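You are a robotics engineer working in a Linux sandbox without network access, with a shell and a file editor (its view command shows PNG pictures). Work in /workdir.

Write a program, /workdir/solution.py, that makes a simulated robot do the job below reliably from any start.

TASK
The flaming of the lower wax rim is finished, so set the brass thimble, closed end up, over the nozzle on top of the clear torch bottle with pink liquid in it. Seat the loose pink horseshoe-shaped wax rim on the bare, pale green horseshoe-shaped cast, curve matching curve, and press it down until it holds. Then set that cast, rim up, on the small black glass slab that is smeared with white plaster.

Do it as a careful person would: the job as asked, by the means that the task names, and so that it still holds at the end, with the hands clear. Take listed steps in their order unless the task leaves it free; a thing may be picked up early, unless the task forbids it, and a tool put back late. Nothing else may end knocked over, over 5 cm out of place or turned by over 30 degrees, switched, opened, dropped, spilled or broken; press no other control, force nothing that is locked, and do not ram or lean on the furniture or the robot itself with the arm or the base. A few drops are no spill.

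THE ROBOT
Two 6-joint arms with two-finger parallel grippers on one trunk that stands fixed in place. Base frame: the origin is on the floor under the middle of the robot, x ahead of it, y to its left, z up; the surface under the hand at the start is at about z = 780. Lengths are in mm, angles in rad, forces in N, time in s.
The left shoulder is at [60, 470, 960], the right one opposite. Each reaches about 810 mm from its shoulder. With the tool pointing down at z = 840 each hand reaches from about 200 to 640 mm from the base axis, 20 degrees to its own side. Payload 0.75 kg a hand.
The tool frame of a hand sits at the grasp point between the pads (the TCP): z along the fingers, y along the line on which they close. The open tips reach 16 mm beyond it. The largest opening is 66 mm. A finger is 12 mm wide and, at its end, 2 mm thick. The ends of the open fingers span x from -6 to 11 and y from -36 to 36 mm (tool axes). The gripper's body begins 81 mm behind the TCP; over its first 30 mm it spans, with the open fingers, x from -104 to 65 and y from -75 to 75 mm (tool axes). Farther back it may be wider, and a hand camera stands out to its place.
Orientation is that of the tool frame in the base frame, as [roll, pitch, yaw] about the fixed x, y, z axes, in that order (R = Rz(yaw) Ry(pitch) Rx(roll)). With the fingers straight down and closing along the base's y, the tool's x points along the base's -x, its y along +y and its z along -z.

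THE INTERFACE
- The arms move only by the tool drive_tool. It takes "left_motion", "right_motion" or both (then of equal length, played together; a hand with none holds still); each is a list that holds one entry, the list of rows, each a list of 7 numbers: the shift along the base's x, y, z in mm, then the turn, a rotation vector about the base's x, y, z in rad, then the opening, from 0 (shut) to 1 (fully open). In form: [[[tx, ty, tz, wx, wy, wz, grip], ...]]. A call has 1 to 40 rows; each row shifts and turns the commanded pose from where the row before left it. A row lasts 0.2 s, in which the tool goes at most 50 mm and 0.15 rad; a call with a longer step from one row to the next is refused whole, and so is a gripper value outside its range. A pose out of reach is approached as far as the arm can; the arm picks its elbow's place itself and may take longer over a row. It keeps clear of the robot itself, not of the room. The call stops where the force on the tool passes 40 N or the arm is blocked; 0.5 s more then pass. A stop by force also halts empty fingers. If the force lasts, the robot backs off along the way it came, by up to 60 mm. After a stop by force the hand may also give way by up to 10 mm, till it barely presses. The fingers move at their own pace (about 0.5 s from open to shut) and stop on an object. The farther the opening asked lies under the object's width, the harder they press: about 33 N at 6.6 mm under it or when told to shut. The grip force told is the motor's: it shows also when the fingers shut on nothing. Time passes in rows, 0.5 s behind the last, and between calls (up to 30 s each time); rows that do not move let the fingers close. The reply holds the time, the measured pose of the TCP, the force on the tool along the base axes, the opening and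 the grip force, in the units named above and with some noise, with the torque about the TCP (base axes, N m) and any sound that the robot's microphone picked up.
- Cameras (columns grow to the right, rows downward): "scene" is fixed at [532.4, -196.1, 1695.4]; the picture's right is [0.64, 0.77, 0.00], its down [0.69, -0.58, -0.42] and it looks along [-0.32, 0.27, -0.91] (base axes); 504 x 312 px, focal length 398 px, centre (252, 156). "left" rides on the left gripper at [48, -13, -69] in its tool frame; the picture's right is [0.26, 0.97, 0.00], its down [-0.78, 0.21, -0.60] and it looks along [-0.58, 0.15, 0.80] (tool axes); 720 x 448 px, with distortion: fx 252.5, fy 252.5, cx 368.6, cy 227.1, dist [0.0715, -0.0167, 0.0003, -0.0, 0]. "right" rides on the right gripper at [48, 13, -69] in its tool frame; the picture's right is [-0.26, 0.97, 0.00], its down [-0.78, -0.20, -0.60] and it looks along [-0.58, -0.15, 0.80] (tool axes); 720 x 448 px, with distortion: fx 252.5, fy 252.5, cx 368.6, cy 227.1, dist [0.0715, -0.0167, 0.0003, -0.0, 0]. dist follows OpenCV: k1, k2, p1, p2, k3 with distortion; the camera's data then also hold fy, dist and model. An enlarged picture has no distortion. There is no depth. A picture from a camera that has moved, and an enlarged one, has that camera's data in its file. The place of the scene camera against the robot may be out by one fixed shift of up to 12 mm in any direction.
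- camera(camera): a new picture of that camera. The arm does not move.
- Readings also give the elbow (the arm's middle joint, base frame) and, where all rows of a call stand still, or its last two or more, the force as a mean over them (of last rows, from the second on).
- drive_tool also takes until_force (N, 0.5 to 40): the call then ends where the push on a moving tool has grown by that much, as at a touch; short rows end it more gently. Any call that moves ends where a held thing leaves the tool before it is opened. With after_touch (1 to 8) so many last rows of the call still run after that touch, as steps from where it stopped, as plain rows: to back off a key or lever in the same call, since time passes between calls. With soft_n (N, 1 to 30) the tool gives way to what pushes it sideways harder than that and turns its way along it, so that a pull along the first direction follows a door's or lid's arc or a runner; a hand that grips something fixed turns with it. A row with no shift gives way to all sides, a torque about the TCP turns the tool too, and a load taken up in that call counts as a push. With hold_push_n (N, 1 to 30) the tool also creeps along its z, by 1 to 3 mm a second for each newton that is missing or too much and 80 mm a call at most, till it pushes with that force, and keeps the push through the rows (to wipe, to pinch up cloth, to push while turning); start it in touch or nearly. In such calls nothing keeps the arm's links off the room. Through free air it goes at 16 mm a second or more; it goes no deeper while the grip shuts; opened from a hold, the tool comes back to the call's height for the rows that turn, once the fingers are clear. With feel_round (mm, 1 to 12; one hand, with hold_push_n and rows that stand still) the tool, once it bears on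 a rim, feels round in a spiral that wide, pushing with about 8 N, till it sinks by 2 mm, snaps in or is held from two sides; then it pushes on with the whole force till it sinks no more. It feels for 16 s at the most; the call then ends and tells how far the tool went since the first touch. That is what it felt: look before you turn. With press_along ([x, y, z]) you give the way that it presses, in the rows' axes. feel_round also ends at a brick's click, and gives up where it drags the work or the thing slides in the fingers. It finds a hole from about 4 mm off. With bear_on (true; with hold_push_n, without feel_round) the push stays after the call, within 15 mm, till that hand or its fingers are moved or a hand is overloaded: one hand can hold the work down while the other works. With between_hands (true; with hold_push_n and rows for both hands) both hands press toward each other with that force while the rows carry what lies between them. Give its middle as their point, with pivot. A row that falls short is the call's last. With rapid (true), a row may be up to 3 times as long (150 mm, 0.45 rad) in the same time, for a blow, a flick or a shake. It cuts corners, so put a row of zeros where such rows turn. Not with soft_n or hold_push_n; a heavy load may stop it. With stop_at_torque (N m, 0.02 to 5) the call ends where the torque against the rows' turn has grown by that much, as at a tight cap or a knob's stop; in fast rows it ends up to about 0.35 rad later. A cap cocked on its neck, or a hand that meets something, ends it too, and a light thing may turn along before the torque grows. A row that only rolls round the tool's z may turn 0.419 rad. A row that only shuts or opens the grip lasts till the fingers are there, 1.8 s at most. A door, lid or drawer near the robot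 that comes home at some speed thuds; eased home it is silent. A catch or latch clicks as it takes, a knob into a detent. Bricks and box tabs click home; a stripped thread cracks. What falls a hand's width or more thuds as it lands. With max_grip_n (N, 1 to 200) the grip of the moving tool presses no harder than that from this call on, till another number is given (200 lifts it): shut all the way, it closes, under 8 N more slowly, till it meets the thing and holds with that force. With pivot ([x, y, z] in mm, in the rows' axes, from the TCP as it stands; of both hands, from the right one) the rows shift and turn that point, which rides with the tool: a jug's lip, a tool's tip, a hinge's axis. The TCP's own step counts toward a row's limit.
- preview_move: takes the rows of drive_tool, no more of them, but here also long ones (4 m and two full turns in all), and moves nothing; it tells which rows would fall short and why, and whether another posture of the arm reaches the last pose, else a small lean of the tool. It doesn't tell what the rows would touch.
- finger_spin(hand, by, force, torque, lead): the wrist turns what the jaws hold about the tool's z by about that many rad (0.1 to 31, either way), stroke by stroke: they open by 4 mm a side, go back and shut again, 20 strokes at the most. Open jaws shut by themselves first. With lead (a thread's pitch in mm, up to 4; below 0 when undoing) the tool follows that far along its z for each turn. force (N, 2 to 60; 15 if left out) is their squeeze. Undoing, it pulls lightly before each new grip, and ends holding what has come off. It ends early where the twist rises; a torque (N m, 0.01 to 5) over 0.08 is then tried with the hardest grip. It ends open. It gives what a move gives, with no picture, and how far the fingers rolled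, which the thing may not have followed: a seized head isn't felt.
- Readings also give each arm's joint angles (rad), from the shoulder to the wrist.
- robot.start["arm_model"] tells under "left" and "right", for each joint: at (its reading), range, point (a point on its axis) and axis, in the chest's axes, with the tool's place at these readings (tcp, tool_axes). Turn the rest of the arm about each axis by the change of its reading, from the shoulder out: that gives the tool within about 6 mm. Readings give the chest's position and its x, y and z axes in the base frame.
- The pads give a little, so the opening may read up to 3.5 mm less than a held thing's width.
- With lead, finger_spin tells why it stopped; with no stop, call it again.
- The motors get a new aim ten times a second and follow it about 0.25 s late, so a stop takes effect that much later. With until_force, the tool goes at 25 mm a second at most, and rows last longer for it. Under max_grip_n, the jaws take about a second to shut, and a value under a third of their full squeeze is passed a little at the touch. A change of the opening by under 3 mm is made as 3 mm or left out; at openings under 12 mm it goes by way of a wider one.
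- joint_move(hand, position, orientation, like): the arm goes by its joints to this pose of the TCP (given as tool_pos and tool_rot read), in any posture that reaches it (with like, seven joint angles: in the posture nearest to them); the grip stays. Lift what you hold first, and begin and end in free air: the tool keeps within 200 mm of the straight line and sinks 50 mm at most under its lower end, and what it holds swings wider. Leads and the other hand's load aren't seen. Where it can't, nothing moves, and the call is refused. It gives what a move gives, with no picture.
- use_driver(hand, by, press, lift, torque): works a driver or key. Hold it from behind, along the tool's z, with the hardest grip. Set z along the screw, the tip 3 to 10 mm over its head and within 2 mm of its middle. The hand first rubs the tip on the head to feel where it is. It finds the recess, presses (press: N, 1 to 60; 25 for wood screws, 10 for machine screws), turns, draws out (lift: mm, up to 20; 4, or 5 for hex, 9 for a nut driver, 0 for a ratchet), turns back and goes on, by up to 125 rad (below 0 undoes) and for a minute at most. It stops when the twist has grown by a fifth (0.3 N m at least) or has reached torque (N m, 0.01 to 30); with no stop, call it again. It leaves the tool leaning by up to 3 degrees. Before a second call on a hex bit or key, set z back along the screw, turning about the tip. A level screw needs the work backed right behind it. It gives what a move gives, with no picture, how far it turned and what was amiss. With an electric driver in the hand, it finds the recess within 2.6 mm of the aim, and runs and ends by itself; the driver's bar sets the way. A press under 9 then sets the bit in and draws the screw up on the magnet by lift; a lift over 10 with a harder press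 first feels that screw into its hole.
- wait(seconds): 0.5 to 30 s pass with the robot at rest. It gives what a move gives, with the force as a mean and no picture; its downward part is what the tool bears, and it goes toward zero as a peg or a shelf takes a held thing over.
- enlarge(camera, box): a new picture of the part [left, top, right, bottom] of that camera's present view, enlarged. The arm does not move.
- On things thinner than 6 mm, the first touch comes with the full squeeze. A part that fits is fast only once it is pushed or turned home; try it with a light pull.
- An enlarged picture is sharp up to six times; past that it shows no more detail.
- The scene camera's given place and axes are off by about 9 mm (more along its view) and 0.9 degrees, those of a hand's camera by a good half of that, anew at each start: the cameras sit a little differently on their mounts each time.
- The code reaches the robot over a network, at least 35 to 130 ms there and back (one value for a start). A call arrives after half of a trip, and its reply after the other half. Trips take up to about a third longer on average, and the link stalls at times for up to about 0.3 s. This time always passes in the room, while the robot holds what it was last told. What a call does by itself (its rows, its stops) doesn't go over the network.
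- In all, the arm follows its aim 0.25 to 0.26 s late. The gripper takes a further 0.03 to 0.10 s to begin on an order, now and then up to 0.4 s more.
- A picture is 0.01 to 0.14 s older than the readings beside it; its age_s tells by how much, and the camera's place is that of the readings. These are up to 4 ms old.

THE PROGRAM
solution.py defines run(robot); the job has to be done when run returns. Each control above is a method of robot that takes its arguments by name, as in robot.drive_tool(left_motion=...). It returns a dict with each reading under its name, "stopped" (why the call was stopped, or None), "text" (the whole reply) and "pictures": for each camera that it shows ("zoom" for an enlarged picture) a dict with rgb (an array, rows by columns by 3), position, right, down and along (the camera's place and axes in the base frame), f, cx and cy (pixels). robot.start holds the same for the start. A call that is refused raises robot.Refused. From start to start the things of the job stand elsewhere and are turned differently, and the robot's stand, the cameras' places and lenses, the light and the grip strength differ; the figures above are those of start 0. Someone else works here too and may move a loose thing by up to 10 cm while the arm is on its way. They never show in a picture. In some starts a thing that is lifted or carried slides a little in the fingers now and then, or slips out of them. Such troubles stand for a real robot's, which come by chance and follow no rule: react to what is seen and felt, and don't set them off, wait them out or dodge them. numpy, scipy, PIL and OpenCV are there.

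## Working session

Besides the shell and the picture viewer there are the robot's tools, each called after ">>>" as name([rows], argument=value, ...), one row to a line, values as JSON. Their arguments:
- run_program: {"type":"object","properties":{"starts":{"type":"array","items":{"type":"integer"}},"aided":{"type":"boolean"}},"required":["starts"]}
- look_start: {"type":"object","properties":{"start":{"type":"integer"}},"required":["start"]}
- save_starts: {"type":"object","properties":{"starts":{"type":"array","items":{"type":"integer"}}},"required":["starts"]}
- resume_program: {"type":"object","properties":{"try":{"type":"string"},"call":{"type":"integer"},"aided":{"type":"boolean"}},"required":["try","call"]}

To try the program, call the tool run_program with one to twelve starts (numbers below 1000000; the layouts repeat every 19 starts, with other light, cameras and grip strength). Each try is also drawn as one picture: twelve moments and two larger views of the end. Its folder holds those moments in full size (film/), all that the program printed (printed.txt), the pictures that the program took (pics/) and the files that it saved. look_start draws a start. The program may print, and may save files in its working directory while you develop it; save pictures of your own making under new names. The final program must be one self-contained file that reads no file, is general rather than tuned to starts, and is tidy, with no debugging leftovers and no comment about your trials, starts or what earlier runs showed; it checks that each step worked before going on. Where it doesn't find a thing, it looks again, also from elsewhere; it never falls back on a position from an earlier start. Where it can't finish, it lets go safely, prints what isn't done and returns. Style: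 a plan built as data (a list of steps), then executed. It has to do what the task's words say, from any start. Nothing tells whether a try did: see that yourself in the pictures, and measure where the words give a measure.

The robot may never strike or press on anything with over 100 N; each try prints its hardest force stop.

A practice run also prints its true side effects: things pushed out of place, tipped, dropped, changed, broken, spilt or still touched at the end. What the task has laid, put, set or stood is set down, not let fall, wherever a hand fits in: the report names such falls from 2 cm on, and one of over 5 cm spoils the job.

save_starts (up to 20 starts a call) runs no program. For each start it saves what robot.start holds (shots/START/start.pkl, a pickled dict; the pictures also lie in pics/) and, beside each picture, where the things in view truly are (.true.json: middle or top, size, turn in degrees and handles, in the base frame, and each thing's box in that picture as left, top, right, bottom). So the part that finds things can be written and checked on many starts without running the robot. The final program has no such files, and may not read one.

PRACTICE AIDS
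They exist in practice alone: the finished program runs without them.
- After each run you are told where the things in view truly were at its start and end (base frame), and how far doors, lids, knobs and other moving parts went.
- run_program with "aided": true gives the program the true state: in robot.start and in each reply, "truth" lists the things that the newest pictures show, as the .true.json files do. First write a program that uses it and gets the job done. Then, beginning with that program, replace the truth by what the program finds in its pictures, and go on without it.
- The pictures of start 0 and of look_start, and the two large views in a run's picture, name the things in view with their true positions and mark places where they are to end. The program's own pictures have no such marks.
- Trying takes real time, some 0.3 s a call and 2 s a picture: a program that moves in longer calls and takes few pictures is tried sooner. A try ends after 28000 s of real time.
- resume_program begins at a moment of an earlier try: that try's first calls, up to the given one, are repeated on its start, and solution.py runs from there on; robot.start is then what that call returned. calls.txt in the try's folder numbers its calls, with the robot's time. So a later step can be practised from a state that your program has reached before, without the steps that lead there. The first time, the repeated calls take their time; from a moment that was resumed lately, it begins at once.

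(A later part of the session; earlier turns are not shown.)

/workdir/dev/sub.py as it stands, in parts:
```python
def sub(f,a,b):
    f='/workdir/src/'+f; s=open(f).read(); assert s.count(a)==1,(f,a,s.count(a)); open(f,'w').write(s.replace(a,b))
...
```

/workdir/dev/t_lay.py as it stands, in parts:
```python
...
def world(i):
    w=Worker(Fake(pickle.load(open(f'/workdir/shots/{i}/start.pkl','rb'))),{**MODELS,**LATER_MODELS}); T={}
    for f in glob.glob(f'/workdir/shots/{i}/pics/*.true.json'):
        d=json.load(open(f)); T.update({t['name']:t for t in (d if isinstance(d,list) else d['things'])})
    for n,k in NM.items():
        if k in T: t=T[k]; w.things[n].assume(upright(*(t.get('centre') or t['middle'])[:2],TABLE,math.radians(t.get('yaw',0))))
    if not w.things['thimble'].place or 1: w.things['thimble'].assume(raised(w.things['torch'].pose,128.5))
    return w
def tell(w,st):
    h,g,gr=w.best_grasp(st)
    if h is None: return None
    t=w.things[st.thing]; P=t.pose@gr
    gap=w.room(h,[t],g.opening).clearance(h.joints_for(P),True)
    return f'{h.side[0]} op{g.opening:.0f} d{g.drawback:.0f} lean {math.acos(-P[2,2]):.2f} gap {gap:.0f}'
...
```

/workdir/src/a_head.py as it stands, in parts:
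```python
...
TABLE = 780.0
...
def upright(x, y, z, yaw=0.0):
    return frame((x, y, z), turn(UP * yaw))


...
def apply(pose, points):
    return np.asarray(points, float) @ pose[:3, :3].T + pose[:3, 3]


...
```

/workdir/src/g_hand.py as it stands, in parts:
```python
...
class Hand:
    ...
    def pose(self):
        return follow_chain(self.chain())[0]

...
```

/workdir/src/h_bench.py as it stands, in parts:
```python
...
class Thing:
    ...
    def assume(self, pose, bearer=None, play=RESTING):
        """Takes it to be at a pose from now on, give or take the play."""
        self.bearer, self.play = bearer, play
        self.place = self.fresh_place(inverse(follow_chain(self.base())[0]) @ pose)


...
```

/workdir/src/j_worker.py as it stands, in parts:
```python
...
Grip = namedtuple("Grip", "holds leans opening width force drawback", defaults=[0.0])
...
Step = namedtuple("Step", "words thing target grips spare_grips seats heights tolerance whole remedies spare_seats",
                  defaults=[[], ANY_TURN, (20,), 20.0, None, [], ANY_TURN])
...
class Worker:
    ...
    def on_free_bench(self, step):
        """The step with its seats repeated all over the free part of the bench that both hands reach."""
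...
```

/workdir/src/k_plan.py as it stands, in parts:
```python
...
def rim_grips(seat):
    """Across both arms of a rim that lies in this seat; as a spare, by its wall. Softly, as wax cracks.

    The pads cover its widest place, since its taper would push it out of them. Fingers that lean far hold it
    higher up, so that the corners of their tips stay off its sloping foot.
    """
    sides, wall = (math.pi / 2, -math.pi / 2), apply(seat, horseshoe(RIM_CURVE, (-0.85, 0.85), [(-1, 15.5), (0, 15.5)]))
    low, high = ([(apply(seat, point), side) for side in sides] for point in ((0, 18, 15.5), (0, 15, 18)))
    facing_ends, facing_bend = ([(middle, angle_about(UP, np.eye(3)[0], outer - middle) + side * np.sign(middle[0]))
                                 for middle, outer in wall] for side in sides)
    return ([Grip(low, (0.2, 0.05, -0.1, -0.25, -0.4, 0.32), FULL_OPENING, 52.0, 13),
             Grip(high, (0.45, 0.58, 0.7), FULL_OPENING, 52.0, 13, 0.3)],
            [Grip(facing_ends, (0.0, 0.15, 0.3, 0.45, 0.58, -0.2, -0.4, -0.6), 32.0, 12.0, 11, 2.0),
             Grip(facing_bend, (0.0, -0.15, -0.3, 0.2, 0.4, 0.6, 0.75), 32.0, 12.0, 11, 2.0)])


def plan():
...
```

```bash
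cd /workdir; cat src/g_hand.py src/e_models.py
```

```text
# ------------------------------------------------------------------ driving a hand

# How far a pose may be off: mm along, then rad about, its axes.
STANCE = (0.5, 0.5, 0.4, 0.003, 0.003, 0.002)
MOUNT = (2.8, 3.3, 6.2, 0.006, 0.006, 0.007)
SCENE_MOUNT = (6.0, 6.0, 11.0, 0.011, 0.011, 0.013)
FINGER_FIT = (0.3, 0.3, 0.3, 0.004, 0.004, 0.004)
RESTING = (100.0, 100.0, 0.3, 0.004, 0.004, 1.0)
FALLEN = (100.0, 100.0, 6.0, 0.16, 0.16, 1.0)
GRIPPED = (3.0, 0.8, 3.0, 0.03, 0.15, 0.05)
SET_DOWN = (4.0, 4.0, 3.0, 0.08, 0.08, 0.1)
JOINED = (0.7, 0.7, 0.7, 0.015, 0.015, 0.02)


class Trouble(Exception):
    """Something went otherwise than planned; its weight tells how much patience that takes."""

    def __init__(self, message, weight=1):
        super().__init__(message)
        self.weight = weight


class Ear:
    """Remembers the last sound of a push fit: a snap as it goes home, a pop as it comes apart."""

    def __init__(self):
        self.last = None

    def listen(self, reply):
        heard = " ".join(line for line in reply["text"].splitlines() if line.startswith("heard"))
        self.last = [self.last, *re.findall("snap|pop", heard)][-1]


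class Hand:
    """One arm: where it truly is, and how to drive it through the dead band that friction gives each joint."""

    DEAD_BAND = np.array([0.003, 0.017, 0.0085, 0.002, 0.0045, 0.0035])
    SAG = np.array([0.003, -0.004, 0.0, -0.004, -0.016, 0.002])
    STIFFNESS = np.array([150.0, 170.0, 170.0, 50.0, 50.0, 50.0]) * 1000
    LIFT = np.array([0, -1 / 450, 0, 0, 0, 0])
    MAX_SHIFT, MAX_TURN, MAX_ROWS = 45.0, 0.14, 40

    def __init__(self, robot, side, ear):
        self.robot, self.side, self.ear, self.sign = robot, side, ear, 1 if side == "left" else -1
        self.kinematics = Kinematics(robot.start["arm_model"][side], np.array(robot.start["chest position"]))
        self.read(robot.start)
        self.aim, self.bias, self.sense = self.told.copy(), np.zeros(6), np.zeros(6)
        if tilt_of(self.told @ DOWNWARD) < 0.03:
            self.aim[:3, :3], self.bias = pointing(yaw_of(self.told @ DOWNWARD)), -self.SAG
        self.band, self.grip, self.opening, self.load = self.DEAD_BAND.copy(), 1.0, FULL_OPENING, None
        self.errors, self.stance, self.stance_joints = JointErrors(), Unknown(np.eye(4), STANCE), self.joints

    def read(self, reply):
        self.reply = reply
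        rotation = Rotation.from_euler("xyz", reply[self.side + "_tool_rot"]).as_matrix()
        self.told = frame(reply[self.side + "_tool_pos"], rotation)
        self.width, self.squeeze = reply[self.side + "_grip_width"], reply[self.side + "_finger_force"]
        coarse = np.array(reply[self.side + "_joint angles"])[Kinematics.JOINTS]
        fine = self.kinematics.solve(self.told)
        self.joints = fine if fine is not None and np.abs(fine - coarse).max() < 0.006 else coarse

    def chain(self):
        return [Posture(self.kinematics, self.errors, self.joints), self.stance]

    @property
    def pose(self):
        return follow_chain(self.chain())[0]

    def pose_at(self, joints):
        return self.kinematics.forward(joints + self.errors.angles) @ self.stance.pose

    def joints_for(self, pose):
        joints = self.kinematics.solve(pose @ inverse(self.stance.pose))
        return None if joints is None else joints - self.errors.angles

    def new_stance(self):
        """Allows for a small error of its own in each posture from which a picture is taken."""
        if np.abs(self.joints - self.stance_joints).max() > 0.001:
            self.stance, self.stance_joints = Unknown(np.eye(4), STANCE), self.joints

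    def send(self, commands, **options):
        """Plays commanded joint angles, one set to a row; tells whether the arm went through them all."""
        rows, last = [], self.aim
        for aim in map(self.kinematics.forward, commands):
            shift, spin = aim[:3, 3] - last[:3, 3], turn_vector(aim[:3, :3] @ last[:3, :3].T)
            count = int(max(np.linalg.norm(shift) / self.MAX_SHIFT, np.linalg.norm(spin) / self.MAX_TURN)) + 1
            rows += [[float(v) for v in np.r_[shift / count, spin / count, self.grip]]] * count
            last = aim
        for first in range(0, len(rows), self.MAX_ROWS):
            self.read(self.robot.drive_tool(**{self.side + "_motion": [rows[first:first + self.MAX_ROWS]]}, **options))
            self.ear.listen(self.reply)
            if self.reply["stopped"] or "out of reach" in self.reply["text"]:
                LOG("STOP", self.reply["stopped"], self.told[:3, 3])
                self.aim, self.bias, self.sense = self.told, np.zeros(6), np.zeros(6)
                return False
        self.aim = last
        return True

    def follow(self, path, touching=False):
        """Takes the joints through a path, and learns from where they end unless the hand may touch something."""
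        start, commands = self.joints, []
        for last, joints in zip([start] + path, path):
            self.sense = np.where(np.abs(joints - last) > 0.0008, np.sign(joints - last), self.sense)
            commands.append(joints - self.bias + self.sense * self.band)
        if not self.send(commands):
            raise Trouble(self.reply["stopped"] or f"the {self.side} arm fell short")
        miss = self.joints - path[-1]
        LOG("follow", self.side, len(path), (self.joints - start) * 1000, miss * 1000, (self.told - self.kinematics.forward(path[-1]))[:3, 3])
        if not touching:
            far = np.abs(self.joints - start).max() > 0.25
            self.bias = self.bias + (1.0 if far else 0.45) * miss
            self.band = np.maximum(self.band - (0.0 if far else 0.06) * self.sense * miss, 0)

    def line(self, goal, stride):
        """Joint angles along the straight way to a pose."""
        start = self.pose
        shift, spin = goal[:3, 3] - start[:3, 3], turn_vector(goal[:3, :3] @ start[:3, :3].T)
        count = int(max(np.linalg.norm(shift) / stride, np.linalg.norm(spin) / 0.1)) + 1
        path = [self.joints_for(frame(start[:3, 3] + shift * share, turn(spin * share) @ start[:3, :3]))
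                for share in np.arange(1, count + 1) / count]
        if any(joints is None for joints in path):
            raise Trouble(f"the {self.side} arm cannot reach that far")
        return path

    def glide(self, goal, stride=10.0, touching=False):
        self.follow(self.line(goal, stride), touching)

    def swing(self, start, goal, stride=30.0):
        """Joint angles between two postures, easing in and out, so that the tool's reach and height change evenly."""
        arm, path, bends = self.kinematics, [], 0.01 * np.eye(6)[1:3]
        length = np.linalg.norm((arm.forward(goal) - arm.forward(start))[:3, 3])
        count = int(1.4 * max(length / stride, np.abs(goal - start).max() / 0.13)) + 2
        first, last = arm.reach(start), arm.reach(goal)
        for share in (1 - np.cos(np.linspace(0, math.pi, count + 1)[1:])) / 2:
            joints = start + (goal - start) * share
            reach = arm.reach(joints)
            slopes = np.column_stack([arm.reach(joints + bend) - reach for bend in bends])
            path.append(joints + np.linalg.solve(slopes, first + (last - first) * share - reach) @ bends)
        return path

    def lower(self, goal):
        """Comes down to a pose and aims a little past it, so that what the hand holds comes to rest."""
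        self.glide(goal, 4.0, touching=True)
        LOG("touch", 0, (self.pose - goal)[:3, 3], self.reply[self.side + "_wrist_force"])
        self.send([self.line(raised(goal, -2.8), math.inf)[-1] - self.bias + self.sense * self.band] * 2)
        LOG("touch", 3, (self.pose - goal)[:3, 3], self.reply[self.side + "_wrist_force"])

    def press(self, point, forces):
        """Bears straight down on a point with ever more of the forces until there is a snap, then eases off."""
        leverage = self.kinematics.twists(self.joints).T @ np.r_[-UP, np.cross(point, -UP)] / self.STIFFNESS
        rest, last, self.sense = self.joints - self.bias, 0.0, np.zeros(6)

        def ramp(start, end):
            return self.send([rest + force * leverage + self.band * np.tanh(2 * force * leverage / self.band)
                              for force in np.r_[np.linspace(start, end, 5)[1:], end]])

        for force in forces:
            if self.ear.last == "snap":
                break
            if not ramp(last, force):
                return
            last = force
            LOG("press", force, self.pose[:3, 3], self.reply[self.side + "_wrist_force"], self.width, self.squeeze)
        ramp(last, 0.0)

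    def move_fingers(self, grip, force, done):
        """Moves the fingers while the arm rests."""
        self.grip, self.sense, rest = grip, np.zeros(6), self.joints - self.bias
        for _ in range(6):
            self.send([rest] * 4, max_grip_n=force)
            if done():
                break

    def open(self, opening=None):
        """Opens the fingers so far, or as far as they were before they shut."""
        self.opening = opening or self.opening
        if abs(self.width - self.opening) > 3 or self.grip == 0:
            self.move_fingers(self.opening / FULL_OPENING, 200, lambda: abs(self.width - self.opening) < 3)

    def shut(self, width, force):
        """Shuts the fingers with a force on something of about that width."""
        self.load = (width, force)
        self.move_fingers(0.0, force, lambda: self.squeeze > 0.6 * force or self.width < 0.6 * width)

    def holding(self):
        """Whether the shut fingers have their load; if they have gone slack on it, they are shut again first."""
        width, force = self.load
        if self.squeeze < 0.3 * force and self.width > 0.6 * width:
            self.shut(width, force)
        return self.squeeze > 0.3 * force and 0.6 * width < self.width < width + 8


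# ------------------------------------------------------------------ what the things look like

def lathe(profile, sides=32):
    """Rings of a turned shape from its (radius, height) pairs."""
    angles = np.linspace(0, 2 * math.pi, sides, endpoint=False)
    return np.array([np.column_stack([r * np.cos(angles), r * np.sin(angles), np.full(sides, z)]) for r, z in profile])


def horseshoe(curve, stations, section, widths=1.0, heights=1.0):
    """Rings of a section (outward, up) swept along an arch that opens toward y."""
    s, section = np.asarray(stations), np.asarray(section, float)
    x1, x3, y0, y2, y4 = curve
    middle = np.column_stack([x1 * s + x3 * s ** 3, y0 + y2 * s ** 2 + y4 * s ** 4, 0 * s])
    outward = unit(np.column_stack([2 * y2 * s + 4 * y4 * s ** 3, -x1 - 3 * x3 * s ** 2, 0 * s]))
    out, up = (widths * section[:, 0])[..., None], (heights * section[:, 1])[..., None]
    return middle[:, None] + outward[:, None] * out + UP * up


def stroke(x0, y0, x1, y1, radius):
    """Rings of a smear on the slab."""
    return lathe([(radius, 5.0)] * 2, 8) + np.array([[(x0, y0, 0)], [(x1, y1, 0)]])


def fingers(width):
    """The two fingers at an opening, pointing down, the camera toward -x."""
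    tip = np.array([(1.7, -0.2, -16.4), (-8.6, -0.1, -16.4), (-8.0, 1.4, -16.4), (4.5, 1.6, -16.4)])
    higher = np.array([(12.0, 2.5, 14.0), (-17.0, 3.7, 14.0), (-14.4, 13.5, 14.0), (19.7, 15.2, 14.0)])
    finger = tip + np.linspace(0, 2, 7)[:, None, None] * (higher - tip) + [0, width / 2, 0]
    return Model([Part(Solid(finger, finger * [1, -1, 1]), charcoal)], None, 0.0, 0.2, None)


def brass(red, green, blue):
    return 0.9 * (red + green) - 1.8 * blue - 4.0 * np.maximum(red - green - 0.24, 0)


def cream(red, green, blue):
    return 1.5 * (red + green) - 2.6 * blue


def pink(red, green, blue):
    """Capped, so that the rim's see-through edge counts as much as its wax."""
    return np.minimum(1.9 * red - 1.5 * green, 0.9)


def mint(red, green, blue):
    return 3.0 * green - 2.2 * red


def blush(red, green, blue):
    return 3.0 * red - 1.6 * green


def white(red, green, blue):
    return 1.5 * np.minimum(red, blue)


def black(red, green, blue):
    return 0.2 - 0.5 * (red + green)


def charcoal(red, green, blue):
    """Linear in brightness, so that the shadows on a finger count for less than its outline."""
    return 1.7 * (1 - np.exp(0.5 * (red + green)))


# A part's tone is about 1 on it and 0 on the bench. Parts are listed from the top down.
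# The cue is the tone by which a thing is sought, the level the height at which it is matched, the slack how far
# its outline may be off the model, and the turn step the angle between the headings tried (none for a round thing).
Part = namedtuple("Part", "solid tone")
Model = namedtuple("Model", "parts cue level slack turn_step cup", defaults=[None])

# A cup's outline is the same either way round. This is its own frame, mouth at the origin, in the model's frame,
# and the model and the turn that hold if its ends prove to be the other way round.
Cup = namedtuple("Cup", "frame reverse turn")

THIMBLE = Model([Part(Solid(lathe([(14.45, 0), (14.45, 33.2), (13.7, 34)])), brass)], brass, 22.0, 0.3, None,
                Cup(np.eye(4), "upturned thimble", math.pi / 2))

TORCH = Model([Part(Solid(lathe([(8.2, 132), (7.9, 135.4), (4.3, 137), (4.3, 148), (3.2, 151), (2.2, 152.7)])), black),
               Part(Solid(lathe([(16.7, 116), (16.05, 130), (15, 131.8)])), cream),
               Part(Solid(lathe([(24, 0), (26.7, 4.4), (27.1, 35), (27.2, 65), (27, 89), (23.3, 104), (15, 112)])),
                    blush)], blush, 115.0, 0.4, None)

RIM_CURVE = (31.31, -7.61, -17.05, 49.56, -7.08)
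RIM_STATIONS = np.linspace(-1, 1, 21)
RIM_WAX = [(9.55, 1.2), (5.0, 14.2), (5.2, 18.4), (3.8, 20.6), (-3.8, 20.9), (-6.0, 19.2), (-6.85, 14.3), (-6.2, 5.0)]
RIM_SADDLE = [(9.55, 1.0), (6.05, 5.4), (3.0, 6.9), (-2.5, 6.95), (-6.9, 5.85), (-10.2, 0.0)]
RIM_SADDLE_HEIGHTS = 1 + 0.48 * RIM_STATIONS[:, None] ** 2
RIM = Model([Part(Solid(horseshoe(RIM_CURVE, 0.94 * RIM_STATIONS, RIM_WAX),
                        horseshoe(RIM_CURVE, RIM_STATIONS, RIM_SADDLE, heights=RIM_SADDLE_HEIGHTS)), pink)],
            pink, 12.0, 0.3, 12)

CAST_CURVE = (29.01, -5.16, -20.19, 34.97, 9.06)
CAST_BASE = np.array([(8.3, -0.3), (11.1, 4.5), (12.9, 9.0), (11.9, 11.2), (5.15, 14.8),
                      (-5.2, 14.7), (-11.2, 12.0), (-12.5, 9.0), (-10.9, 4.0), (-8.4, 0.0)])
CAST_RIDGE = [(6.1, 15.0), (6.5, 16.8), (1.8, 20.7), (-1.9, 21.0), (-5.0, 18.8), (-6.0, 15.0)]
CAST_OUTSIDE = [52, 94, 101, 101, 107, 97, 98, 94, 98, 94, 103, 108, 110,
                99, 97, 96, 103, 106, 100, 98, 98, 102, 98, 85, 45]
CAST_INSIDE = [54, 88, 94, 99, 96, 98, 100, 105, 109, 106, 100, 101, 100,
               100, 100, 105, 108, 103, 103, 93, 93, 95, 100, 89, 52]
CAST_WIDTHS = np.where(CAST_BASE[:, :1] > 0, CAST_OUTSIDE, CAST_INSIDE).T / 100
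CAST_HEIGHTS = np.r_[0.71, np.ones(23), 0.71][:, None]
CAST_STATIONS = np.r_[-1.1, -1.03, RIM_STATIONS, 1.03, 1.1]
CAST = Model([Part(Solid(horseshoe(CAST_CURVE, CAST_STATIONS, CAST_BASE, CAST_WIDTHS, CAST_HEIGHTS),
                         horseshoe(CAST_CURVE, 0.95 * RIM_STATIONS, CAST_RIDGE)), mint)], mint, 11.0, 0.35, 12)

SLAB_SIZE = np.array([125.0, 95.0, 5.0])
LUMP_RING = [(-23, -8), (-19, 8), (-7, 14), (12, 13), (24, 1), (10, -12), (-6, -14), (-20, -11)]
LUMP = np.array([[(34 + size * x, 25 + size * y, z) for x, y in LUMP_RING] for size, z in ((1, 5), (1, 8), (0.7, 14))])
SMEARS = [(-48, -44, -41, -46, 2.3), (-47, -4, -34, -12, 3), (-46, 1, -33, 3.5, 2.3), (-52.5, 22.5, -48, 24, 2.8),
          (-44, 26, -44, 34.5, 2.2), (-42, 30, -35.5, 30, 2.7), (-32, 16.5, -26, 10.5, 2.8), (-20.5, 42, -16, 43, 4.3),
          (-1, 13, 6, 15, 3.7), (4, -33.5, 1, -29, 2.2), (3, -11, 16, -9, 3.3), (19.5, -19, 28, 2, 4),
          (14.5, -44.5, 22, -45, 3.5), (33, -42, 38, -41, 2.8), (47, -29, 42, -21, 2.7), (42, -21, 44, -15, 2.5),
          (51, -8, 55, -7, 3.2)]
SLAB = Model([Part(Solid(LUMP), white), Part(Solid(*[stroke(*smear) for smear in SMEARS]), white)], white, 6.0, 1.0, 5)

BENCH = Model([], None, 0.0, 0.0, None)


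def moved(model, pose):
    parts = [Part(Solid(*[apply(pose, tube) for tube in part.solid.tubes]), part.tone) for part in model.parts]
    return model._replace(parts=parts)


def tumbled(model, cup, **changes):
    """The model of a cup that lies otherwise than upright."""
    return moved(model, cup.frame)._replace(cup=cup, **changes)


def joined(top, seat, bottom):
    """The model of one thing sitting fast on another, in the frame of the lower one."""
    return bottom._replace(parts=moved(top, seat).parts + bottom.parts, level=bottom.level + seat[2, 3] / 2,
                           cue=lambda *colours: np.maximum(top.cue(*colours), bottom.cue(*colours)))


def all_points(model):
    return np.vstack([part.solid.points for part in model.parts])


def bulk(model):
    """Points about 7 mm apart all over a model."""
    rings = [part.solid.points[piece].reshape(2, -1, 3) for part in model.parts for piece in part.solid.pieces]
    points = np.vstack([np.zeros((0, 3))] + [np.linspace(low, high, 6).reshape(-1, 3) for low, high in rings])
    return points[np.unique(np.round(points / 7), axis=0, return_index=True)[1]]


# ------------------------------------------------------------------ finding a model in a picture

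def likeness(picture, tone):
    return np.clip(tone(*picture.colours), -0.3, 1.2)


def patches(picture, hidden, model, plane, allowed, count):
    """The places on a plane where the model's colour stands out most, in the camera's frame."""
    chart = Chart(plane, 480.0, 3.0)
    points = chart.points()
    pixels = picture.project(points)
    seen = sample(1 - hidden, pixels, cv2.BORDER_CONSTANT).astype(np.float32) * (points[..., 2] > 20)
    colour = sample(likeness(picture, model.cue), pixels)
    near, far = (cv2.GaussianBlur(colour * seen, (0, 0), size) / (cv2.GaussianBlur(seen, (0, 0), size) + 0.1)
                 for size in (4.0, 14.0))
    strength = (near - far) * allowed(points)
    peaks = (strength == cv2.dilate(strength, np.ones((17, 17), np.uint8))) & (strength > 0.08)
    return points[peaks][np.argsort(-strength[peaks])[:count]]


def match(picture, hidden, model, trials, reach):
    """Slides trial poses over the picture; gives the best contrast between inside and surround, and its pose."""
    plane = trials[0] @ frame(UP * model.level)
    points = np.vstack([apply(trial, all_points(model)) for trial in trials])
    radius = min(np.abs(Chart(plane, 0, 1.0).project(points)).max(), 90.0)
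    step = radius / 40
    near = Chart(plane, radius + 8, step)
    wide = Chart(plane, near.half * step + reach, step)
    pixels = picture.project(wide.points())
    seen = sample(1 - hidden, pixels, cv2.BORDER_CONSTANT).astype(np.float32)
    colours = [sample(likeness(picture, part.tone), pixels) * seen for part in model.parts]

    def mean(colour, region):
        region = (region / max(region.sum(), 1)).astype(np.float32)
        share = cv2.matchTemplate(seen, region, cv2.TM_CCORR)
        return cv2.matchTemplate(colour, region, cv2.TM_CCORR) / np.maximum(share, 0.02), np.clip(share / 0.5, 0, 1)

    best = (-1.0, trials[0])
    for trial in trials:
        covered, contrast = near.blank(), 0.0
        for part, colour in zip(model.parts, colours):
            above = covered.copy()
            part.solid.cover(near, trial, covered)
            inside = covered - above
            surround = cv2.dilate(inside, np.ones((9, 9), np.uint8)) * (1 - covered)
            (own, share), (other, around) = mean(colour, inside), mean(colour, surround)
            contrast = contrast + (own - other) * np.minimum(share, around) / len(model.parts)
        _, score, _, place = cv2.minMaxLoc(contrast)
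        if score > best[0]:
            shift = np.r_[np.array(place) - (wide.half - near.half), 0] * step
            best = (score, frame(plane[:3, :3] @ shift) @ trial)
    return best


def wrong_way_round(picture, pose):
    """Whether the thimble's near end is even where it should show a lip round a shaded hollow, or the reverse."""
    mouth_is_near = inverse(pose)[2, 3] < 17
    rings = lathe([(radius, 0 if mouth_is_near else 34) for radius in (3, 5, 7, 9, 11, 13.2, 13.8)])
    light = sample(picture.colours[0], picture.project(apply(pose, rings)))
    unevenness = np.ptp(np.percentile(light[:5], (10, 90))) + np.median(light[5:].max(0) - light[4])
    LOG("ends", mouth_is_near, unevenness)
    return (unevenness > 0.54) != mouth_is_near


# A pose in the camera's frame, the weighted equations (root @ step = pull) that the edges give for a step
# from it, the share of the visible outline that lies on edges, and the length of that outline.
Fit = namedtuple("Fit", "pose root pull agreement length")


def trace(picture, hidden, model, pose, guess, spread, reaches=(5.0, 3.5, 2.0, 1.2, 1.2)):
    """Draws the model's outline onto the picture's edges, held toward a guess with the given covariance."""
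    tones = [part.tone(*picture.colours) for part in model.parts]
    firmness, step = np.linalg.inv(spread), np.zeros(6)
    for reach in reaches:
        pose = pose @ small(step)
        covered, rows = hidden.copy(), [np.zeros((0, 11))]
        for part, tone in zip(model.parts, tones):
            points, normals, lengths = part.solid.outline(picture, pose, covered)
            if len(points):
                seen = apply(pose, points)
                scale = seen[:, 2] / picture.focal[0]
                span = int(np.clip(max(reach, 3 * model.slack) / np.median(scale), 3, 40))
                offsets, falls = find_edges(tone, picture.project(seen), normals, span)
                push = np.column_stack([normals, -(normals * seen[:, :2]).sum(1) / seen[:, 2]]) @ pose[:3, :3]
                rows.append(np.column_stack([push, np.cross(points, push), np.ones(len(points)), offsets * scale,
                                             np.maximum(model.slack, 0.5 * scale), lengths, falls > 0.12]))
        rows = np.vstack(rows)
        slopes, (misses, slack, lengths, sharp) = rows[:, :7], rows[:, 7:].T
        weights = sharp * lengths / 12 / slack ** 2 / (1 + (misses / np.maximum(1.3 * slack, 0.3 * reach)) ** 2)
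        normal, right = slopes.T @ (slopes * weights[:, None]), slopes.T @ (weights * misses)
        # Blur makes an outline a little wider or narrower all round; that amount is solved for and dropped.
        swell = normal[:6, 6] / (normal[6, 6] + (np.mean(slack) if len(rows) else 1.0) ** -2)
        normal, right = normal[:6, :6] - np.outer(swell, normal[6, :6]), right[:6] - swell * right[6]
        step = np.linalg.solve(normal + firmness, right + firmness @ difference(inverse(pose) @ guess))
    root = np.linalg.cholesky(normal + 1e-6 * np.eye(6)).T
    agreement = (sharp * lengths * (np.abs(misses) < 2.5 * slack)).sum() / max(lengths.sum(), 1.0)
    return Fit(pose, root, np.linalg.solve(root.T, right), agreement, lengths.sum())
```

```bash
cd /workdir/dev; cat t_lay.py; echo ------; cat t_mc.py; echo ------; cat aslant.py; echo -----; cat lib.py; echo ----; cat hook.py
```

```text
from lib import *
import lib
lib.LOG=lambda *a:None
class Fake:
    def __init__(s,start): s.start=start
print([[round(math.degrees(wrapped(h))) for _,h in g.holds] for g in rim_grips(np.eye(4))[1]])
NM={'thimble':'tall snuffing thimble','torch':'alcohol torch','rim':'lower wax rim','cast':'lower jaw cast','slab':'mixing slab'}
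def world(i):
    w=Worker(Fake(pickle.load(open(f'/workdir/shots/{i}/start.pkl','rb'))),{**MODELS,**LATER_MODELS}); T={}
    for f in glob.glob(f'/workdir/shots/{i}/pics/*.true.json'):
        d=json.load(open(f)); T.update({t['name']:t for t in (d if isinstance(d,list) else d['things'])})
    for n,k in NM.items():
        if k in T: t=T[k]; w.things[n].assume(upright(*(t.get('centre') or t['middle'])[:2],TABLE,math.radians(t.get('yaw',0))))
    if not w.things['thimble'].place or 1: w.things['thimble'].assume(raised(w.things['torch'].pose,128.5))
    return w
def tell(w,st):
    h,g,gr=w.best_grasp(st)
    if h is None: return None
    t=w.things[st.thing]; P=t.pose@gr
    gap=w.room(h,[t],g.opening).clearance(h.joints_for(P),True)
    return f'{h.side[0]} op{g.opening:.0f} d{g.drawback:.0f} lean {math.acos(-P[2,2]):.2f} gap {gap:.0f}'
if __name__=='__main__':
  for i in range(19):
    w=world(i); o=[]
    for st in plan()[1:]:
        if st.thing in LATER_MODELS: w.things['cast with the rim'].assume(w.things['cast'].pose); w.things['cast'].place=w.things['rim'].place=None
        o.append(tell(w,st) or 'ASIDE '+str(tell(w,w.on_free_bench(Step('',st.thing,'bench',st.grips+st.spare_grips)))))
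    print(i,' | '.join(o))
------
from t_lay import *
rng=np.random.default_rng(1); w=world(10); w.things['thimble'].assume(raised(upright(420,-60,TABLE),128.5)); w.things['torch'].assume(upright(420,-60,TABLE))
st=plan()[1]; t=w.things['rim']; res=[]
while len(res)<50:
    r,a=rng.uniform(58,115),rng.uniform(0,6.28); p=upright(420+r*math.cos(a),-60+r*math.sin(a),TABLE,rng.uniform(0,6.28))
    if p[0,3]>500 or np.linalg.norm(apply(p,t.bulk)[:,:2]-[420,-60],axis=1).min()<32: continue
    t.assume(p); res.append((round(r),tell(w,w.on_free_bench(Step('',st.thing,'bench',st.grips+st.spare_grips)))))
print('; '.join(f'{r}:{x[2:9] if x else "-"}' for r,x in sorted(res,key=lambda e:e[0])))
t.assume(upright(381,22,TABLE,math.radians(-79))); w.things['torch'].assume(upright(441,-11,TABLE)); w.things['thimble'].assume(upright(441,-11,TABLE+128.5))
print(tell(w,w.on_free_bench(Step('',st.thing,'bench',st.grips+st.spare_grips))))
------

# dev only: lays the rim askew on the cast and lets the program take it again
def run(robot):
    steps, w = plan(), Worker(robot, {**MODELS, **LATER_MODELS})
    w.look_round(MODELS); rim, cast = w.things['rim'], w.things['cast']
    rng = np.random.default_rng(int(abs(robot.start['left_tool_pos'][2] * 10)))
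    def get(_):
        w.notice_losses(); w.find_both(steps[1]); print(' found', difference(inverse(cast.pose) @ rim.pose) * [1, 1, 1, 57, 57, 57])
        if rim.bearer not in w.hands: w.fetch(steps[1])
    def lay(_):
        hand = rim.bearer
        a = rng.uniform(0, 6.3); seat = upright(*(rng.uniform(10, 40) * np.array([np.cos(a), np.sin(a)])), 13, rng.uniform(-.6, .6))
        goal = raised(cast.pose @ seat @ inverse(rim.place.pose), 12)
        if goal[0, 3] < cast.pose[0, 3] - 5 or w.room(hand, [cast]).cost(goal) > 10: raise Trouble('other seat', 0.2)
        w.come_to_view(hand, raised(goal, 22), cast); w.look(hand, rim, cast); hand.glide(goal); hand.open(); w.bench.forget(hand); w.rise(hand, hand.pose[2, 3] + 45)
    for k in range(5):
        if not w.persist(get, None): print('FAILED'); return
        print('TAKEN', k, rim.bearer.side, rim.bearer.width)
        if k == 4: break
        w.persist(lay, None)
    w.done.add(steps[0].words); print(w.persist(w.advance, steps))
-----
import glob,pickle,sys,time,json
exec(''.join(open(f).read() for f in sorted(glob.glob('/workdir/src/[a-y]*.py'))))
np.set_printoptions(precision=2,suppress=True,linewidth=220)
def load(run):
    L=pickle.load(open((glob.glob(f'/workdir/runs/{run}/log.pkl') or glob.glob(f'/workdir/runs/{run}*/log.pkl'))[0],'rb'))
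    for e in L:
        for p in e['rep']['pictures'].values():
            if p['rgb'].ndim<3: p['rgb']=cv2.imdecode(p['rgb'],1)
    return L
def rpose(s,h): return frame(s[h+'_tool_pos'],Rotation.from_euler('xyz',s[h+'_tool_rot']).as_matrix())
def sheet(ims,cols,size,out='/workdir/dev/m.png'):
    o=[]
    for m in ims:
        m=np.clip(m,0,255).astype('u1'); m=m if m.ndim==3 else np.dstack([m]*3)
        s=min(size[0]/m.shape[1],size[1]/m.shape[0]); m=cv2.resize(m,(int(m.shape[1]*s),int(m.shape[0]*s)),interpolation=cv2.INTER_AREA)
        o.append(np.pad(m[...,::-1],((0,size[1]-m.shape[0]),(0,size[0]-m.shape[1]),(0,0))))
    while len(o)%cols: o.append(o[0]*0)
    cv2.imwrite(out,np.vstack([np.hstack(o[r:r+cols]) for r in range(0,len(o),cols)]))
STARTS=[1,3,4,7,8,12,14,16]
----


import pickle, time, os
np.set_printoptions(precision=1, suppress=True, linewidth=220)
DEV = dict(truth={}, n=0, last={}, file=None, calls=0)
TN = {'thimble': 'tall snuffing thimble', 'torch': 'alcohol torch', 'rim': 'lower wax rim', 'cast': 'lower jaw cast', 'slab': 'mixing slab', 'cast with the rim': 'lower jaw cast', 'toppled thimble': 'tall snuffing thimble', 'upturned thimble': 'tall snuffing thimble'}
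def fmt(x):
    if isinstance(x, (float, np.floating)): return f'{x:.2f}'
    return str(x)
def LOG(*a):
    if DEV['file'] is None: DEV['file'] = open('dev.txt', 'w', buffering=1)
    if a[0] == 'examine':
        _, shot, hidden, thing, fit, contrast = a; DEV['last'][id(fit)] = (hidden, contrast, fit); return
    if a[0] in ('accept', 'reject'):
        thing, shot, find = a[1:4]; DEV['n'] += 1; txt = ''
        if find.fit is not None:
            hidden, contrast, _ = DEV['last'][id(find.fit)]; p = shot.picture
            im = np.clip(np.exp(np.moveaxis(p.colours, 0, 2)) * shot.camera.grey - 8, 0, 255).astype('u1')[..., ::-1].copy(); cov = hidden.copy()
            for part in thing.model.parts:
                X, n, l = part.solid.outline(p, find.fit.pose, cov)
                if len(X):
                    for u in p.project(apply(find.fit.pose, X)): cv2.circle(im, tuple((u * 8).astype(int)), 9, (255, 0, 0) if a[0] == 'accept' else (0, 0, 255), -1, cv2.LINE_AA, 3)
            im[cv2.morphologyEx(hidden, cv2.MORPH_GRADIENT, np.ones((2, 2))) > 0] = (0, 200, 200)
            cv2.imwrite(f"v{DEV['n']:03d}_{thing.name}.jpg", im)
            txt = f'con {contrast:.2f} ag {find.fit.agreement:.2f} len {find.fit.length:.0f}'
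        if a[0] == 'accept':
            P = thing.pose; T = DEV['truth'].get(TN[thing.name]); mid = {'thimble': 17, 'torch': 63, 'rim': 10.4, 'cast': 10.5, 'slab': 2.5, 'cast with the rim': 10.5, 'toppled thimble': 14.45, 'upturned thimble': 17}[thing.name]
            txt += f" sur {fmt(a[4])} at {apply(P, UP * mid)} yaw {math.degrees(yaw_of(P)):.1f} tilt {math.degrees(tilt_of(P)):.1f}"
            if thing.bearer: txt += f" rel {difference(thing.place.pose @ (DOWNWARD if isinstance(thing.bearer, Hand) and 0 else np.eye(4)))[:3]} miss {thing.place.miss() * [1, 1, 1, 57, 57, 57]}"
            if T: txt += f" TRUE {T['centre']} {T.get('yaw')} {T.get('tilt')}"
        a = (a[0], f"v{DEV['n']:03d}", thing.name, shot.camera.name, f'merit {find.merit:.2f}', txt); DEV['last'] = dict(list(DEV['last'].items())[-30:])
    print(f"[{DEV['calls']}]", *map(fmt, a), file=DEV['file'])
class Rec:
    def __init__(s, r):
        s.r = r; s.start = r.start; s.Refused = r.Refused; s.log = [dict(f='start', rep=s.pack(r.start), k={})]; s.note(r.start)
    def note(s, rep):
        for t in rep.get('truth', []): DEV['truth'][t['name']] = t
    def pack(s, rep):
        return {**rep, 'pictures': {c: {**p, 'rgb': cv2.imencode('.png', p['rgb'])[1]} for c, p in rep['pictures'].items()}}
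    def __getattr__(s, n):
        def f(**k):
            rep = getattr(s.r, n)(**k); s.log.append(dict(f=n, k=k, rep=s.pack(rep))); s.note(rep); DEV['calls'] += 1
            if n == 'drive_tool':
                first = rep['text'].split('clock:')[0].strip(); extra = [l for l in rep['text'].split('\n') if 'sound' in l or 'heard' in l]
                if first or extra: LOG('TEXT', first, extra)
            return rep
        return f
    def save(s): pickle.dump(s.log, open('log.pkl', 'wb'))
plain_run = run
def run(robot):
    rb = Rec(robot)
    try: plain_run(rb)
    finally: rb.save()
```

```bash
cd /workdir; ls runs | tail -12; grep -v follow runs/041_start197/dev.txt | cut -c1-200 | sed -n 60,220p
```

```text
040_start168
040_start172
041_start169
041_start170
041_start171
041_start173
041_start177
041_start179
041_start185
041_start193
041_start197
041_start221
[33] grasp 3.11 ('left', 32.0, array([-21.7,  -4.5, -52.5]))
[33] view rim [0. 0. 0.] 409.48
[33] route right 987.17 0 32.67 100.00
[34] route left 1052.94 0 100.00 56.16
[36] accept v034 rim left merit 0.98 con 0.00 ag 0.98 len 333 sur 2.57 at [390.1  71.  790.6] yaw -90.5 tilt 0.1
[39] accept v035 rim left merit 1.00 con 0.00 ag 1.00 len 327 sur 0.80 at [390.2  71.  790.6] yaw -90.5 tilt 0.1
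[39] align [ 1.1 -0.5 -7.3  0.7 -0.4  0.1]
[41] accept v036 rim left merit 0.99 con 0.00 ag 0.99 len 323 sur 0.61 at [390.2  71.  790.6] yaw -90.5 tilt 0.1
[41] align [-0.3  0.4 -2.6  0.2  0.1 -0.1]
[43] accept v037 rim left merit 1.00 con 0.00 ag 1.00 len 311 sur 0.68 at [390.2  71.  790.6] yaw -90.4 tilt 0.1
[43] align [-0.7 -0.4 -1.7  0.1  0.1 -0.4]
[44] width 10.30 9.70
[46] accept v038 rim left merit 1.00 con 0.00 ag 1.00 len 255 sur 1.08 at [390.5  71.8 814.7] yaw -92.6 tilt 0.4 rel [ 12.6 -16.6  31.2] miss [-0.4 -0.9 -0.1 -0.2  0.1 -2.1]
[46] view bench [0. 0. 0.] 1.00
[46] route left 828.21 0 24.09 31.98
[47] STOP stopped in row 8 (left hand): the held thing left the tool; the commanded pose is now the measured one [377.9 152.9 836.3]
[47] TROUBLE stopped in row 8 (left hand): the held thing left the tool; the commanded pose is now the measured one
[52] candidate rim left 0.38 0.94 [370.8 134.8]
[53] accept v039 rim left merit 1.00 con 0.00 ag 1.00 len 185 sur 0.68 at [376.8 127.  788.3] yaw -100.9 tilt 4.2
[53] reject v040 rim right merit 0.00 con 0.00 ag 0.00 len 0
[53] reject v041 rim scene merit 0.38 con 0.00 ag 0.38 len 509
[53] route left 878.08 0 58.26 54.20
[55] accept v042 rim left merit 1.00 con 0.00 ag 1.00 len 420 sur 2.19 at [376.4 128.  790.4] yaw -101.0 tilt 0.5
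[55] grasp 0.25 ('left', 66.0, array([ -2.4,   0.3, -56.9]))
[55] view rim [-30.   0.   0.] 468.15
[55] route left 878.82 0 53.03 57.12
[57] accept v043 rim left merit 1.00 con 0.00 ag 1.00 len 391 sur 2.60 at [376.2 128.5 790.9] yaw -101.1 tilt 0.3
[60] accept v044 rim left merit 0.91 con 0.00 ag 0.91 len 314 sur 2.42 at [375.8 128.8 790.7] yaw -101.0 tilt 0.2
[60] align [-1.8 -1.5  1.4 -0.   0.5 -0.3]
[62] accept v045 rim left merit 0.89 con 0.00 ag 0.89 len 290 sur 2.29 at [375.3 128.9 790.3] yaw -100.9 tilt 0.3
[62] align [ 0.6 -0.6  3.6  0.   0.1 -0.3]
[64] accept v046 rim left merit 0.89 con 0.00 ag 0.89 len 288 sur 1.66 at [375.1 129.  790.1] yaw -100.9 tilt 0.4
[64] align [ 0.4 -0.5  1.4 -0.   0.2  0.1]
[65] width 52.70 12.60
[67] accept v047 rim left merit 0.87 con 0.00 ag 0.87 len 235 sur 0.50 at [373.4 129.  810.9] yaw -101.1 tilt 0.3 rel [-17.    0.1  29.8] miss [ 0.1 -0.8 -1.1 -0.4 -0.1 -0.2]
[67] view cast [ -0. -30.   0.] 422.28
[67] route left 859.50 0 20.39 23.56
[68] STOP stopped in row 30 (left hand): the held thing left the tool; the commanded pose is now the measured one [397.5 233.4 862.8]
[68] TROUBLE stopped in row 30 (left hand): the held thing left the tool; the commanded pose is now the measured one
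[73] candidate rim left 0.37 0.79 [393.  242.1]
[74] accept v048 rim left merit 1.00 con 0.00 ag 1.00 len 289 sur 0.52 at [392.5 242.7 790.6] yaw -5.7 tilt 4.6
[74] reject v049 rim right merit 0.00 con 0.00 ag 0.00 len 0
[74] reject v050 rim scene merit 0.50 con 0.00 ag 0.50 len 595
[74] route left 903.90 0 82.95 62.21
[76] accept v051 rim left merit 0.89 con 0.00 ag 0.89 len 384 sur 0.89 at [392.5 242.6 791. ] yaw -5.7 tilt 4.4
[76] grasp inf None
[76] grasp inf None
[76] TROUBLE no hand can take the rim to the bench
[79] candidate rim scene 0.19 0.57 [395.1 241.1]
[80] accept v052 rim scene merit 0.73 con 0.00 ag 0.73 len 413 sur 1.10 at [393.7 244.  787. ] yaw -5.4 tilt 6.6
[80] accept v053 rim left merit 0.78 con 0.00 ag 0.78 len 346 sur 3.87 at [393.7 242.8 790.8] yaw -6.2 tilt 4.6
[80] reject v054 rim right merit 0.00 con 0.00 ag 0.00 len 0
[80] route left 882.62 0 63.46 62.35
[82] accept v055 rim left merit 0.88 con 0.00 ag 0.88 len 375 sur 3.50 at [393.1 242.5 790.4] yaw -6.0 tilt 4.0
[82] grasp inf None
[82] grasp inf None
[82] TROUBLE no hand can take the rim to the bench
[85] candidate rim left 0.25 0.65 [394.9 242.3]
[86] accept v056 rim left merit 0.89 con 0.00 ag 0.89 len 368 sur 0.46 at [393.  242.4 791.1] yaw -5.6 tilt 3.9
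[86] reject v057 rim right merit 0.00 con 0.00 ag 0.00 len 0
[86] reject v058 rim scene merit 0.66 con 0.00 ag 0.66 len 619
[86] route left 877.43 0 58.32 62.63
[88] accept v059 rim left merit 0.87 con 0.00 ag 0.87 len 372 sur 0.77 at [392.8 242.4 791.1] yaw -5.6 tilt 4.0
[88] grasp inf None
[88] grasp inf None
[88] TROUBLE no hand can take the rim to the bench
[91] candidate rim left 0.23 0.62 [394.9 242.3]
[92] accept v060 rim left merit 0.89 con 0.00 ag 0.89 len 368 sur 0.47 at [392.8 242.4 791.3] yaw -5.5 tilt 4.0
[92] reject v061 rim right merit 0.00 con 0.00 ag 0.00 len 0
[92] reject v062 rim scene merit 0.60 con 0.00 ag 0.60 len 649
[92] route left 880.55 0 61.26 62.82
[94] accept v063 rim left merit 0.88 con 0.00 ag 0.88 len 378 sur 1.00 at [392.7 242.3 791.1] yaw -5.5 tilt 4.0
[94] grasp inf None
[94] grasp inf None
[94] TROUBLE no hand can take the rim to the bench
[97] candidate rim left 0.24 0.63 [394.9 242.3]
[98] accept v064 rim left merit 0.89 con 0.00 ag 0.89 len 369 sur 0.43 at [392.2 242.6 790.3] yaw -5.5 tilt 3.8
[98] reject v065 rim right merit 0.00 con 0.00 ag 0.00 len 0
[98] reject v066 rim scene merit 0.57 con 0.00 ag 0.57 len 659
[98] route left 881.31 0 62.18 61.91
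[100] accept v067 rim left merit 0.89 con 0.00 ag 0.89 len 381 sur 1.58 at [392.2 242.6 790.6] yaw -5.5 tilt 4.0
[100] grasp inf None
[100] grasp inf None
[100] TROUBLE no hand can take the rim to the bench
[103] candidate rim left 0.24 0.63 [393.8 242.3]
[104] accept v068 rim left merit 0.90 con 0.00 ag 0.90 len 376 sur 0.45 at [392.1 242.7 791. ] yaw -5.6 tilt 3.9
[104] reject v069 rim right merit 0.00 con 0.00 ag 0.00 len 0
[104] reject v070 rim scene merit 0.60 con 0.00 ag 0.60 len 650
[104] route left 883.25 0 63.69 62.64
[106] accept v071 rim left merit 0.89 con 0.00 ag 0.89 len 384 sur 1.16 at [392.2 242.6 790.9] yaw -5.6 tilt 4.1
[106] grasp inf None
[106] grasp inf None
[106] TROUBLE no hand can take the rim to the bench
[106] route left 883.51 0 63.82 100.00
```

```bash
cd /workdir/dev; cp -r ../src src_v9; cat > t_beside.py <<'E'
from t_lay import *
from scipy.spatial import cKDTree
rng=np.random.default_rng(int(sys.argv[1])); st=plan()[1]; res=[]
for lay in (7,3,10,12,15,1):
    w=world(lay); t,c=w.things['rim'],w.things['cast']
    tree=cKDTree(apply(c.pose,c.bulk)[:,:2]); rest=cKDTree(np.vstack([apply(o.pose,o.bulk)[:,:2] for o in (w.things['torch'],w.things['slab'])])); n=0
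    while n<8:
        r,a=rng.uniform(30,80),rng.uniform(0,6.28); p=upright(*(c.pose[:2,3]+r*np.array([math.cos(a),math.sin(a)])),TABLE,rng.uniform(0,6.28))
        d=tree.query(apply(p,t.bulk)[:,:2])[0].min()
        if not 1<d<8 or rest.query(apply(p,t.bulk)[:,:2])[0].min()<10: continue
        t.assume(p); n+=1; t0=time.time()
        x=tell(w,st); y=x or tell(w,w.on_free_bench(Step('',st.thing,'bench',st.grips+st.spare_grips)))
        res.append('D' if x else 'a' if y else '-'); print(lay,round(r),'direct' if x else 'aside',y,f'{time.time()-t0:.1f}s')
print(''.join(res))
E
export OMP_NUM_THREADS=1; python3 t_beside.py 0 | tail -50
```

```text
[[102, 78], [-78, -102]]
7 60 direct l op66 d0 lean 0.20 gap 28 0.0s
7 61 aside l op32 d2 lean 0.20 gap 26 0.1s
7 70 direct l op66 d0 lean 0.20 gap 26 0.0s
7 77 aside l op32 d2 lean 0.00 gap 11 0.3s
7 70 aside l op32 d2 lean 0.00 gap 11 0.2s
7 74 direct l op66 d0 lean 0.05 gap 13 0.0s
7 70 direct l op66 d0 lean 0.05 gap 29 0.0s
7 78 aside l op32 d2 lean 0.15 gap 17 0.2s
3 60 aside None 0.2s
3 71 aside l op32 d2 lean 0.00 gap 13 0.3s
3 59 aside l op32 d2 lean 0.00 gap 8 0.3s
3 66 direct l op66 d0 lean 0.45 gap 13 0.1s
3 74 aside l op32 d2 lean 0.20 gap 22 0.2s
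3 62 direct l op66 d0 lean 0.05 gap 17 0.0s
3 53 aside None 0.1s
3 70 aside l op32 d2 lean 0.00 gap 15 0.2s
10 54 direct l op66 d0 lean 0.05 gap 28 0.0s
10 72 aside l op32 d2 lean 0.00 gap 25 0.1s
10 65 aside l op32 d2 lean 0.20 gap 26 0.2s
10 65 aside l op32 d2 lean 0.15 gap 9 0.2s
10 72 aside l op32 d2 lean 0.00 gap 9 0.2s
10 76 aside l op32 d2 lean 0.20 gap 14 0.2s
10 77 direct l op66 d0 lean 0.70 gap 8 0.0s
10 68 aside l op32 d2 lean 0.20 gap 11 0.2s
12 64 aside l op32 d2 lean 0.20 gap 28 0.2s
12 69 direct l op66 d0 lean 0.20 gap 26 0.0s
12 58 direct l op66 d0 lean 0.05 gap 27 0.0s
12 66 aside l op32 d2 lean 0.00 gap 30 0.1s
12 71 direct l op66 d0 lean 0.20 gap 21 0.0s
12 59 direct l op66 d0 lean 0.20 gap 33 0.0s
12 66 direct l op66 d0 lean 0.58 gap 14 0.0s
12 73 direct l op66 d0 lean 0.70 gap 8 0.0s
15 53 direct l op66 d0 lean 0.05 gap 13 0.0s
15 76 aside l op32 d2 lean 0.60 gap 14 0.1s
15 67 aside None 0.1s
15 74 direct l op66 d0 lean 0.20 gap 34 0.0s
15 64 aside None 0.1s
15 56 direct l op66 d0 lean 0.05 gap 9 0.0s
15 57 direct l op66 d0 lean 0.20 gap 9 0.0s
15 74 direct l op66 d0 lean 0.58 gap 8 0.0s
1 60 aside l op32 d2 lean 0.00 gap 25 0.1s
1 63 direct l op66 d0 lean 0.20 gap 31 0.0s
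1 69 aside l op32 d2 lean 0.15 gap 23 0.3s
1 75 direct l op66 d0 lean 0.32 gap 8 0.0s
1 76 aside l op32 d2 lean 0.30 gap 17 0.2s
1 70 aside l op32 d2 lean 0.15 gap 22 0.2s
1 70 aside l op32 d2 lean 0.20 gap 13 0.3s
1 60 aside None 0.1s
DaDaaDDa-aaDaD-aDaaaaaDaaDDaDDDDDa-D-DDDaDaDaaa-
```

```bash
cd /workdir/dev; cat sub.py; cat > /tmp/e.py <<'E'
import sys; sys.path.insert(0,'/workdir/dev')
from sub import *
sub('k_plan.py','''             Grip(facing_bend, (0.0, -0.15, -0.3, 0.2, 0.4, 0.6, 0.75), 32.0, 12.0, 11, 2.0)])''','''             Grip(facing_bend, (0.0, -0.15, -0.3, 0.2, 0.4, 0.6, 0.75), 32.0, 12.0, 11, 2.0),
             Grip(in_bend, (0.0, 0.2, 0.4, 0.6, -0.2, -0.4), 36.0, 14.0, 11, 3.0)])''')
sub('k_plan.py','''    return ([Grip(low,''','''    in_bend = [(apply(seat, (0, -15, 15.5)), heading) for heading in (0.0, math.pi)]
    return ([Grip(low,''')
E
python3 /tmp/e.py; export OMP_NUM_THREADS=1; for s in 0 1 2; do python3 t_beside.py $s | grep -E "None|op36|^[Da-]*$"; done
```

```text
def sub(f,a,b):
    f='/workdir/src/'+f; s=open(f).read(); assert s.count(a)==1,(f,a,s.count(a)); open(f,'w').write(s.replace(a,b))
def between(f,a,b,new):
    f='/workdir/src/'+f; s=open(f).read(); i=s.index(a); j=s.index(b,i) if b else len(s); open(f,'w').write(s[:i]+new+s[j:])
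7 77 aside l op36 d3 lean 0.00 gap 17 0.2s
7 70 aside l op36 d3 lean 0.20 gap 20 0.3s
3 60 aside l op36 d3 lean 0.40 gap 9 0.3s
3 53 aside l op36 d3 lean 0.20 gap 9 0.2s
10 65 aside l op36 d3 lean 0.00 gap 16 0.3s
10 72 aside l op36 d3 lean 0.00 gap 20 0.2s
15 67 aside None 0.1s
15 64 aside r op36 d3 lean 0.60 gap 17 0.2s
1 60 aside l op36 d3 lean 0.00 gap 9 0.2s
DaDaaDDaaaaDaDaaDaaaaaDaaDDaDDDDDa-DaDDDaDaDaaaa
7 73 aside l op36 d3 lean 0.20 gap 21 0.2s
10 61 aside l op36 d3 lean 0.00 gap 11 0.2s
12 62 aside l op36 d3 lean 0.00 gap 14 0.1s
12 76 aside l op36 d3 lean 0.00 gap 16 0.2s
15 68 aside None 0.1s
15 72 aside r op36 d3 lean 0.60 gap 26 0.2s
15 52 aside None 0.2s
15 75 aside None 0.2s
1 65 aside l op36 d3 lean 0.00 gap 19 0.2s
1 79 aside l op36 d3 lean 0.00 gap 23 0.2s
DDaDaaDDDDDDDDDaDaDaaaaaDaDaDaaDDDD-a-a-DDaaDDDa
7 58 aside l op36 d3 lean 0.00 gap 11 0.2s
10 67 aside l op36 d3 lean 0.00 gap 22 0.2s
10 59 aside l op36 d3 lean 0.00 gap 10 0.1s
12 56 aside None 0.2s
15 70 aside None 0.2s
15 68 aside r op36 d3 lean 0.60 gap 22 0.3s
15 60 aside None 0.2s
DDaDDaaaDDDDaDDDaaDDaaaaDa-aDaaDD-DaaDD-DDDaaaaD
```

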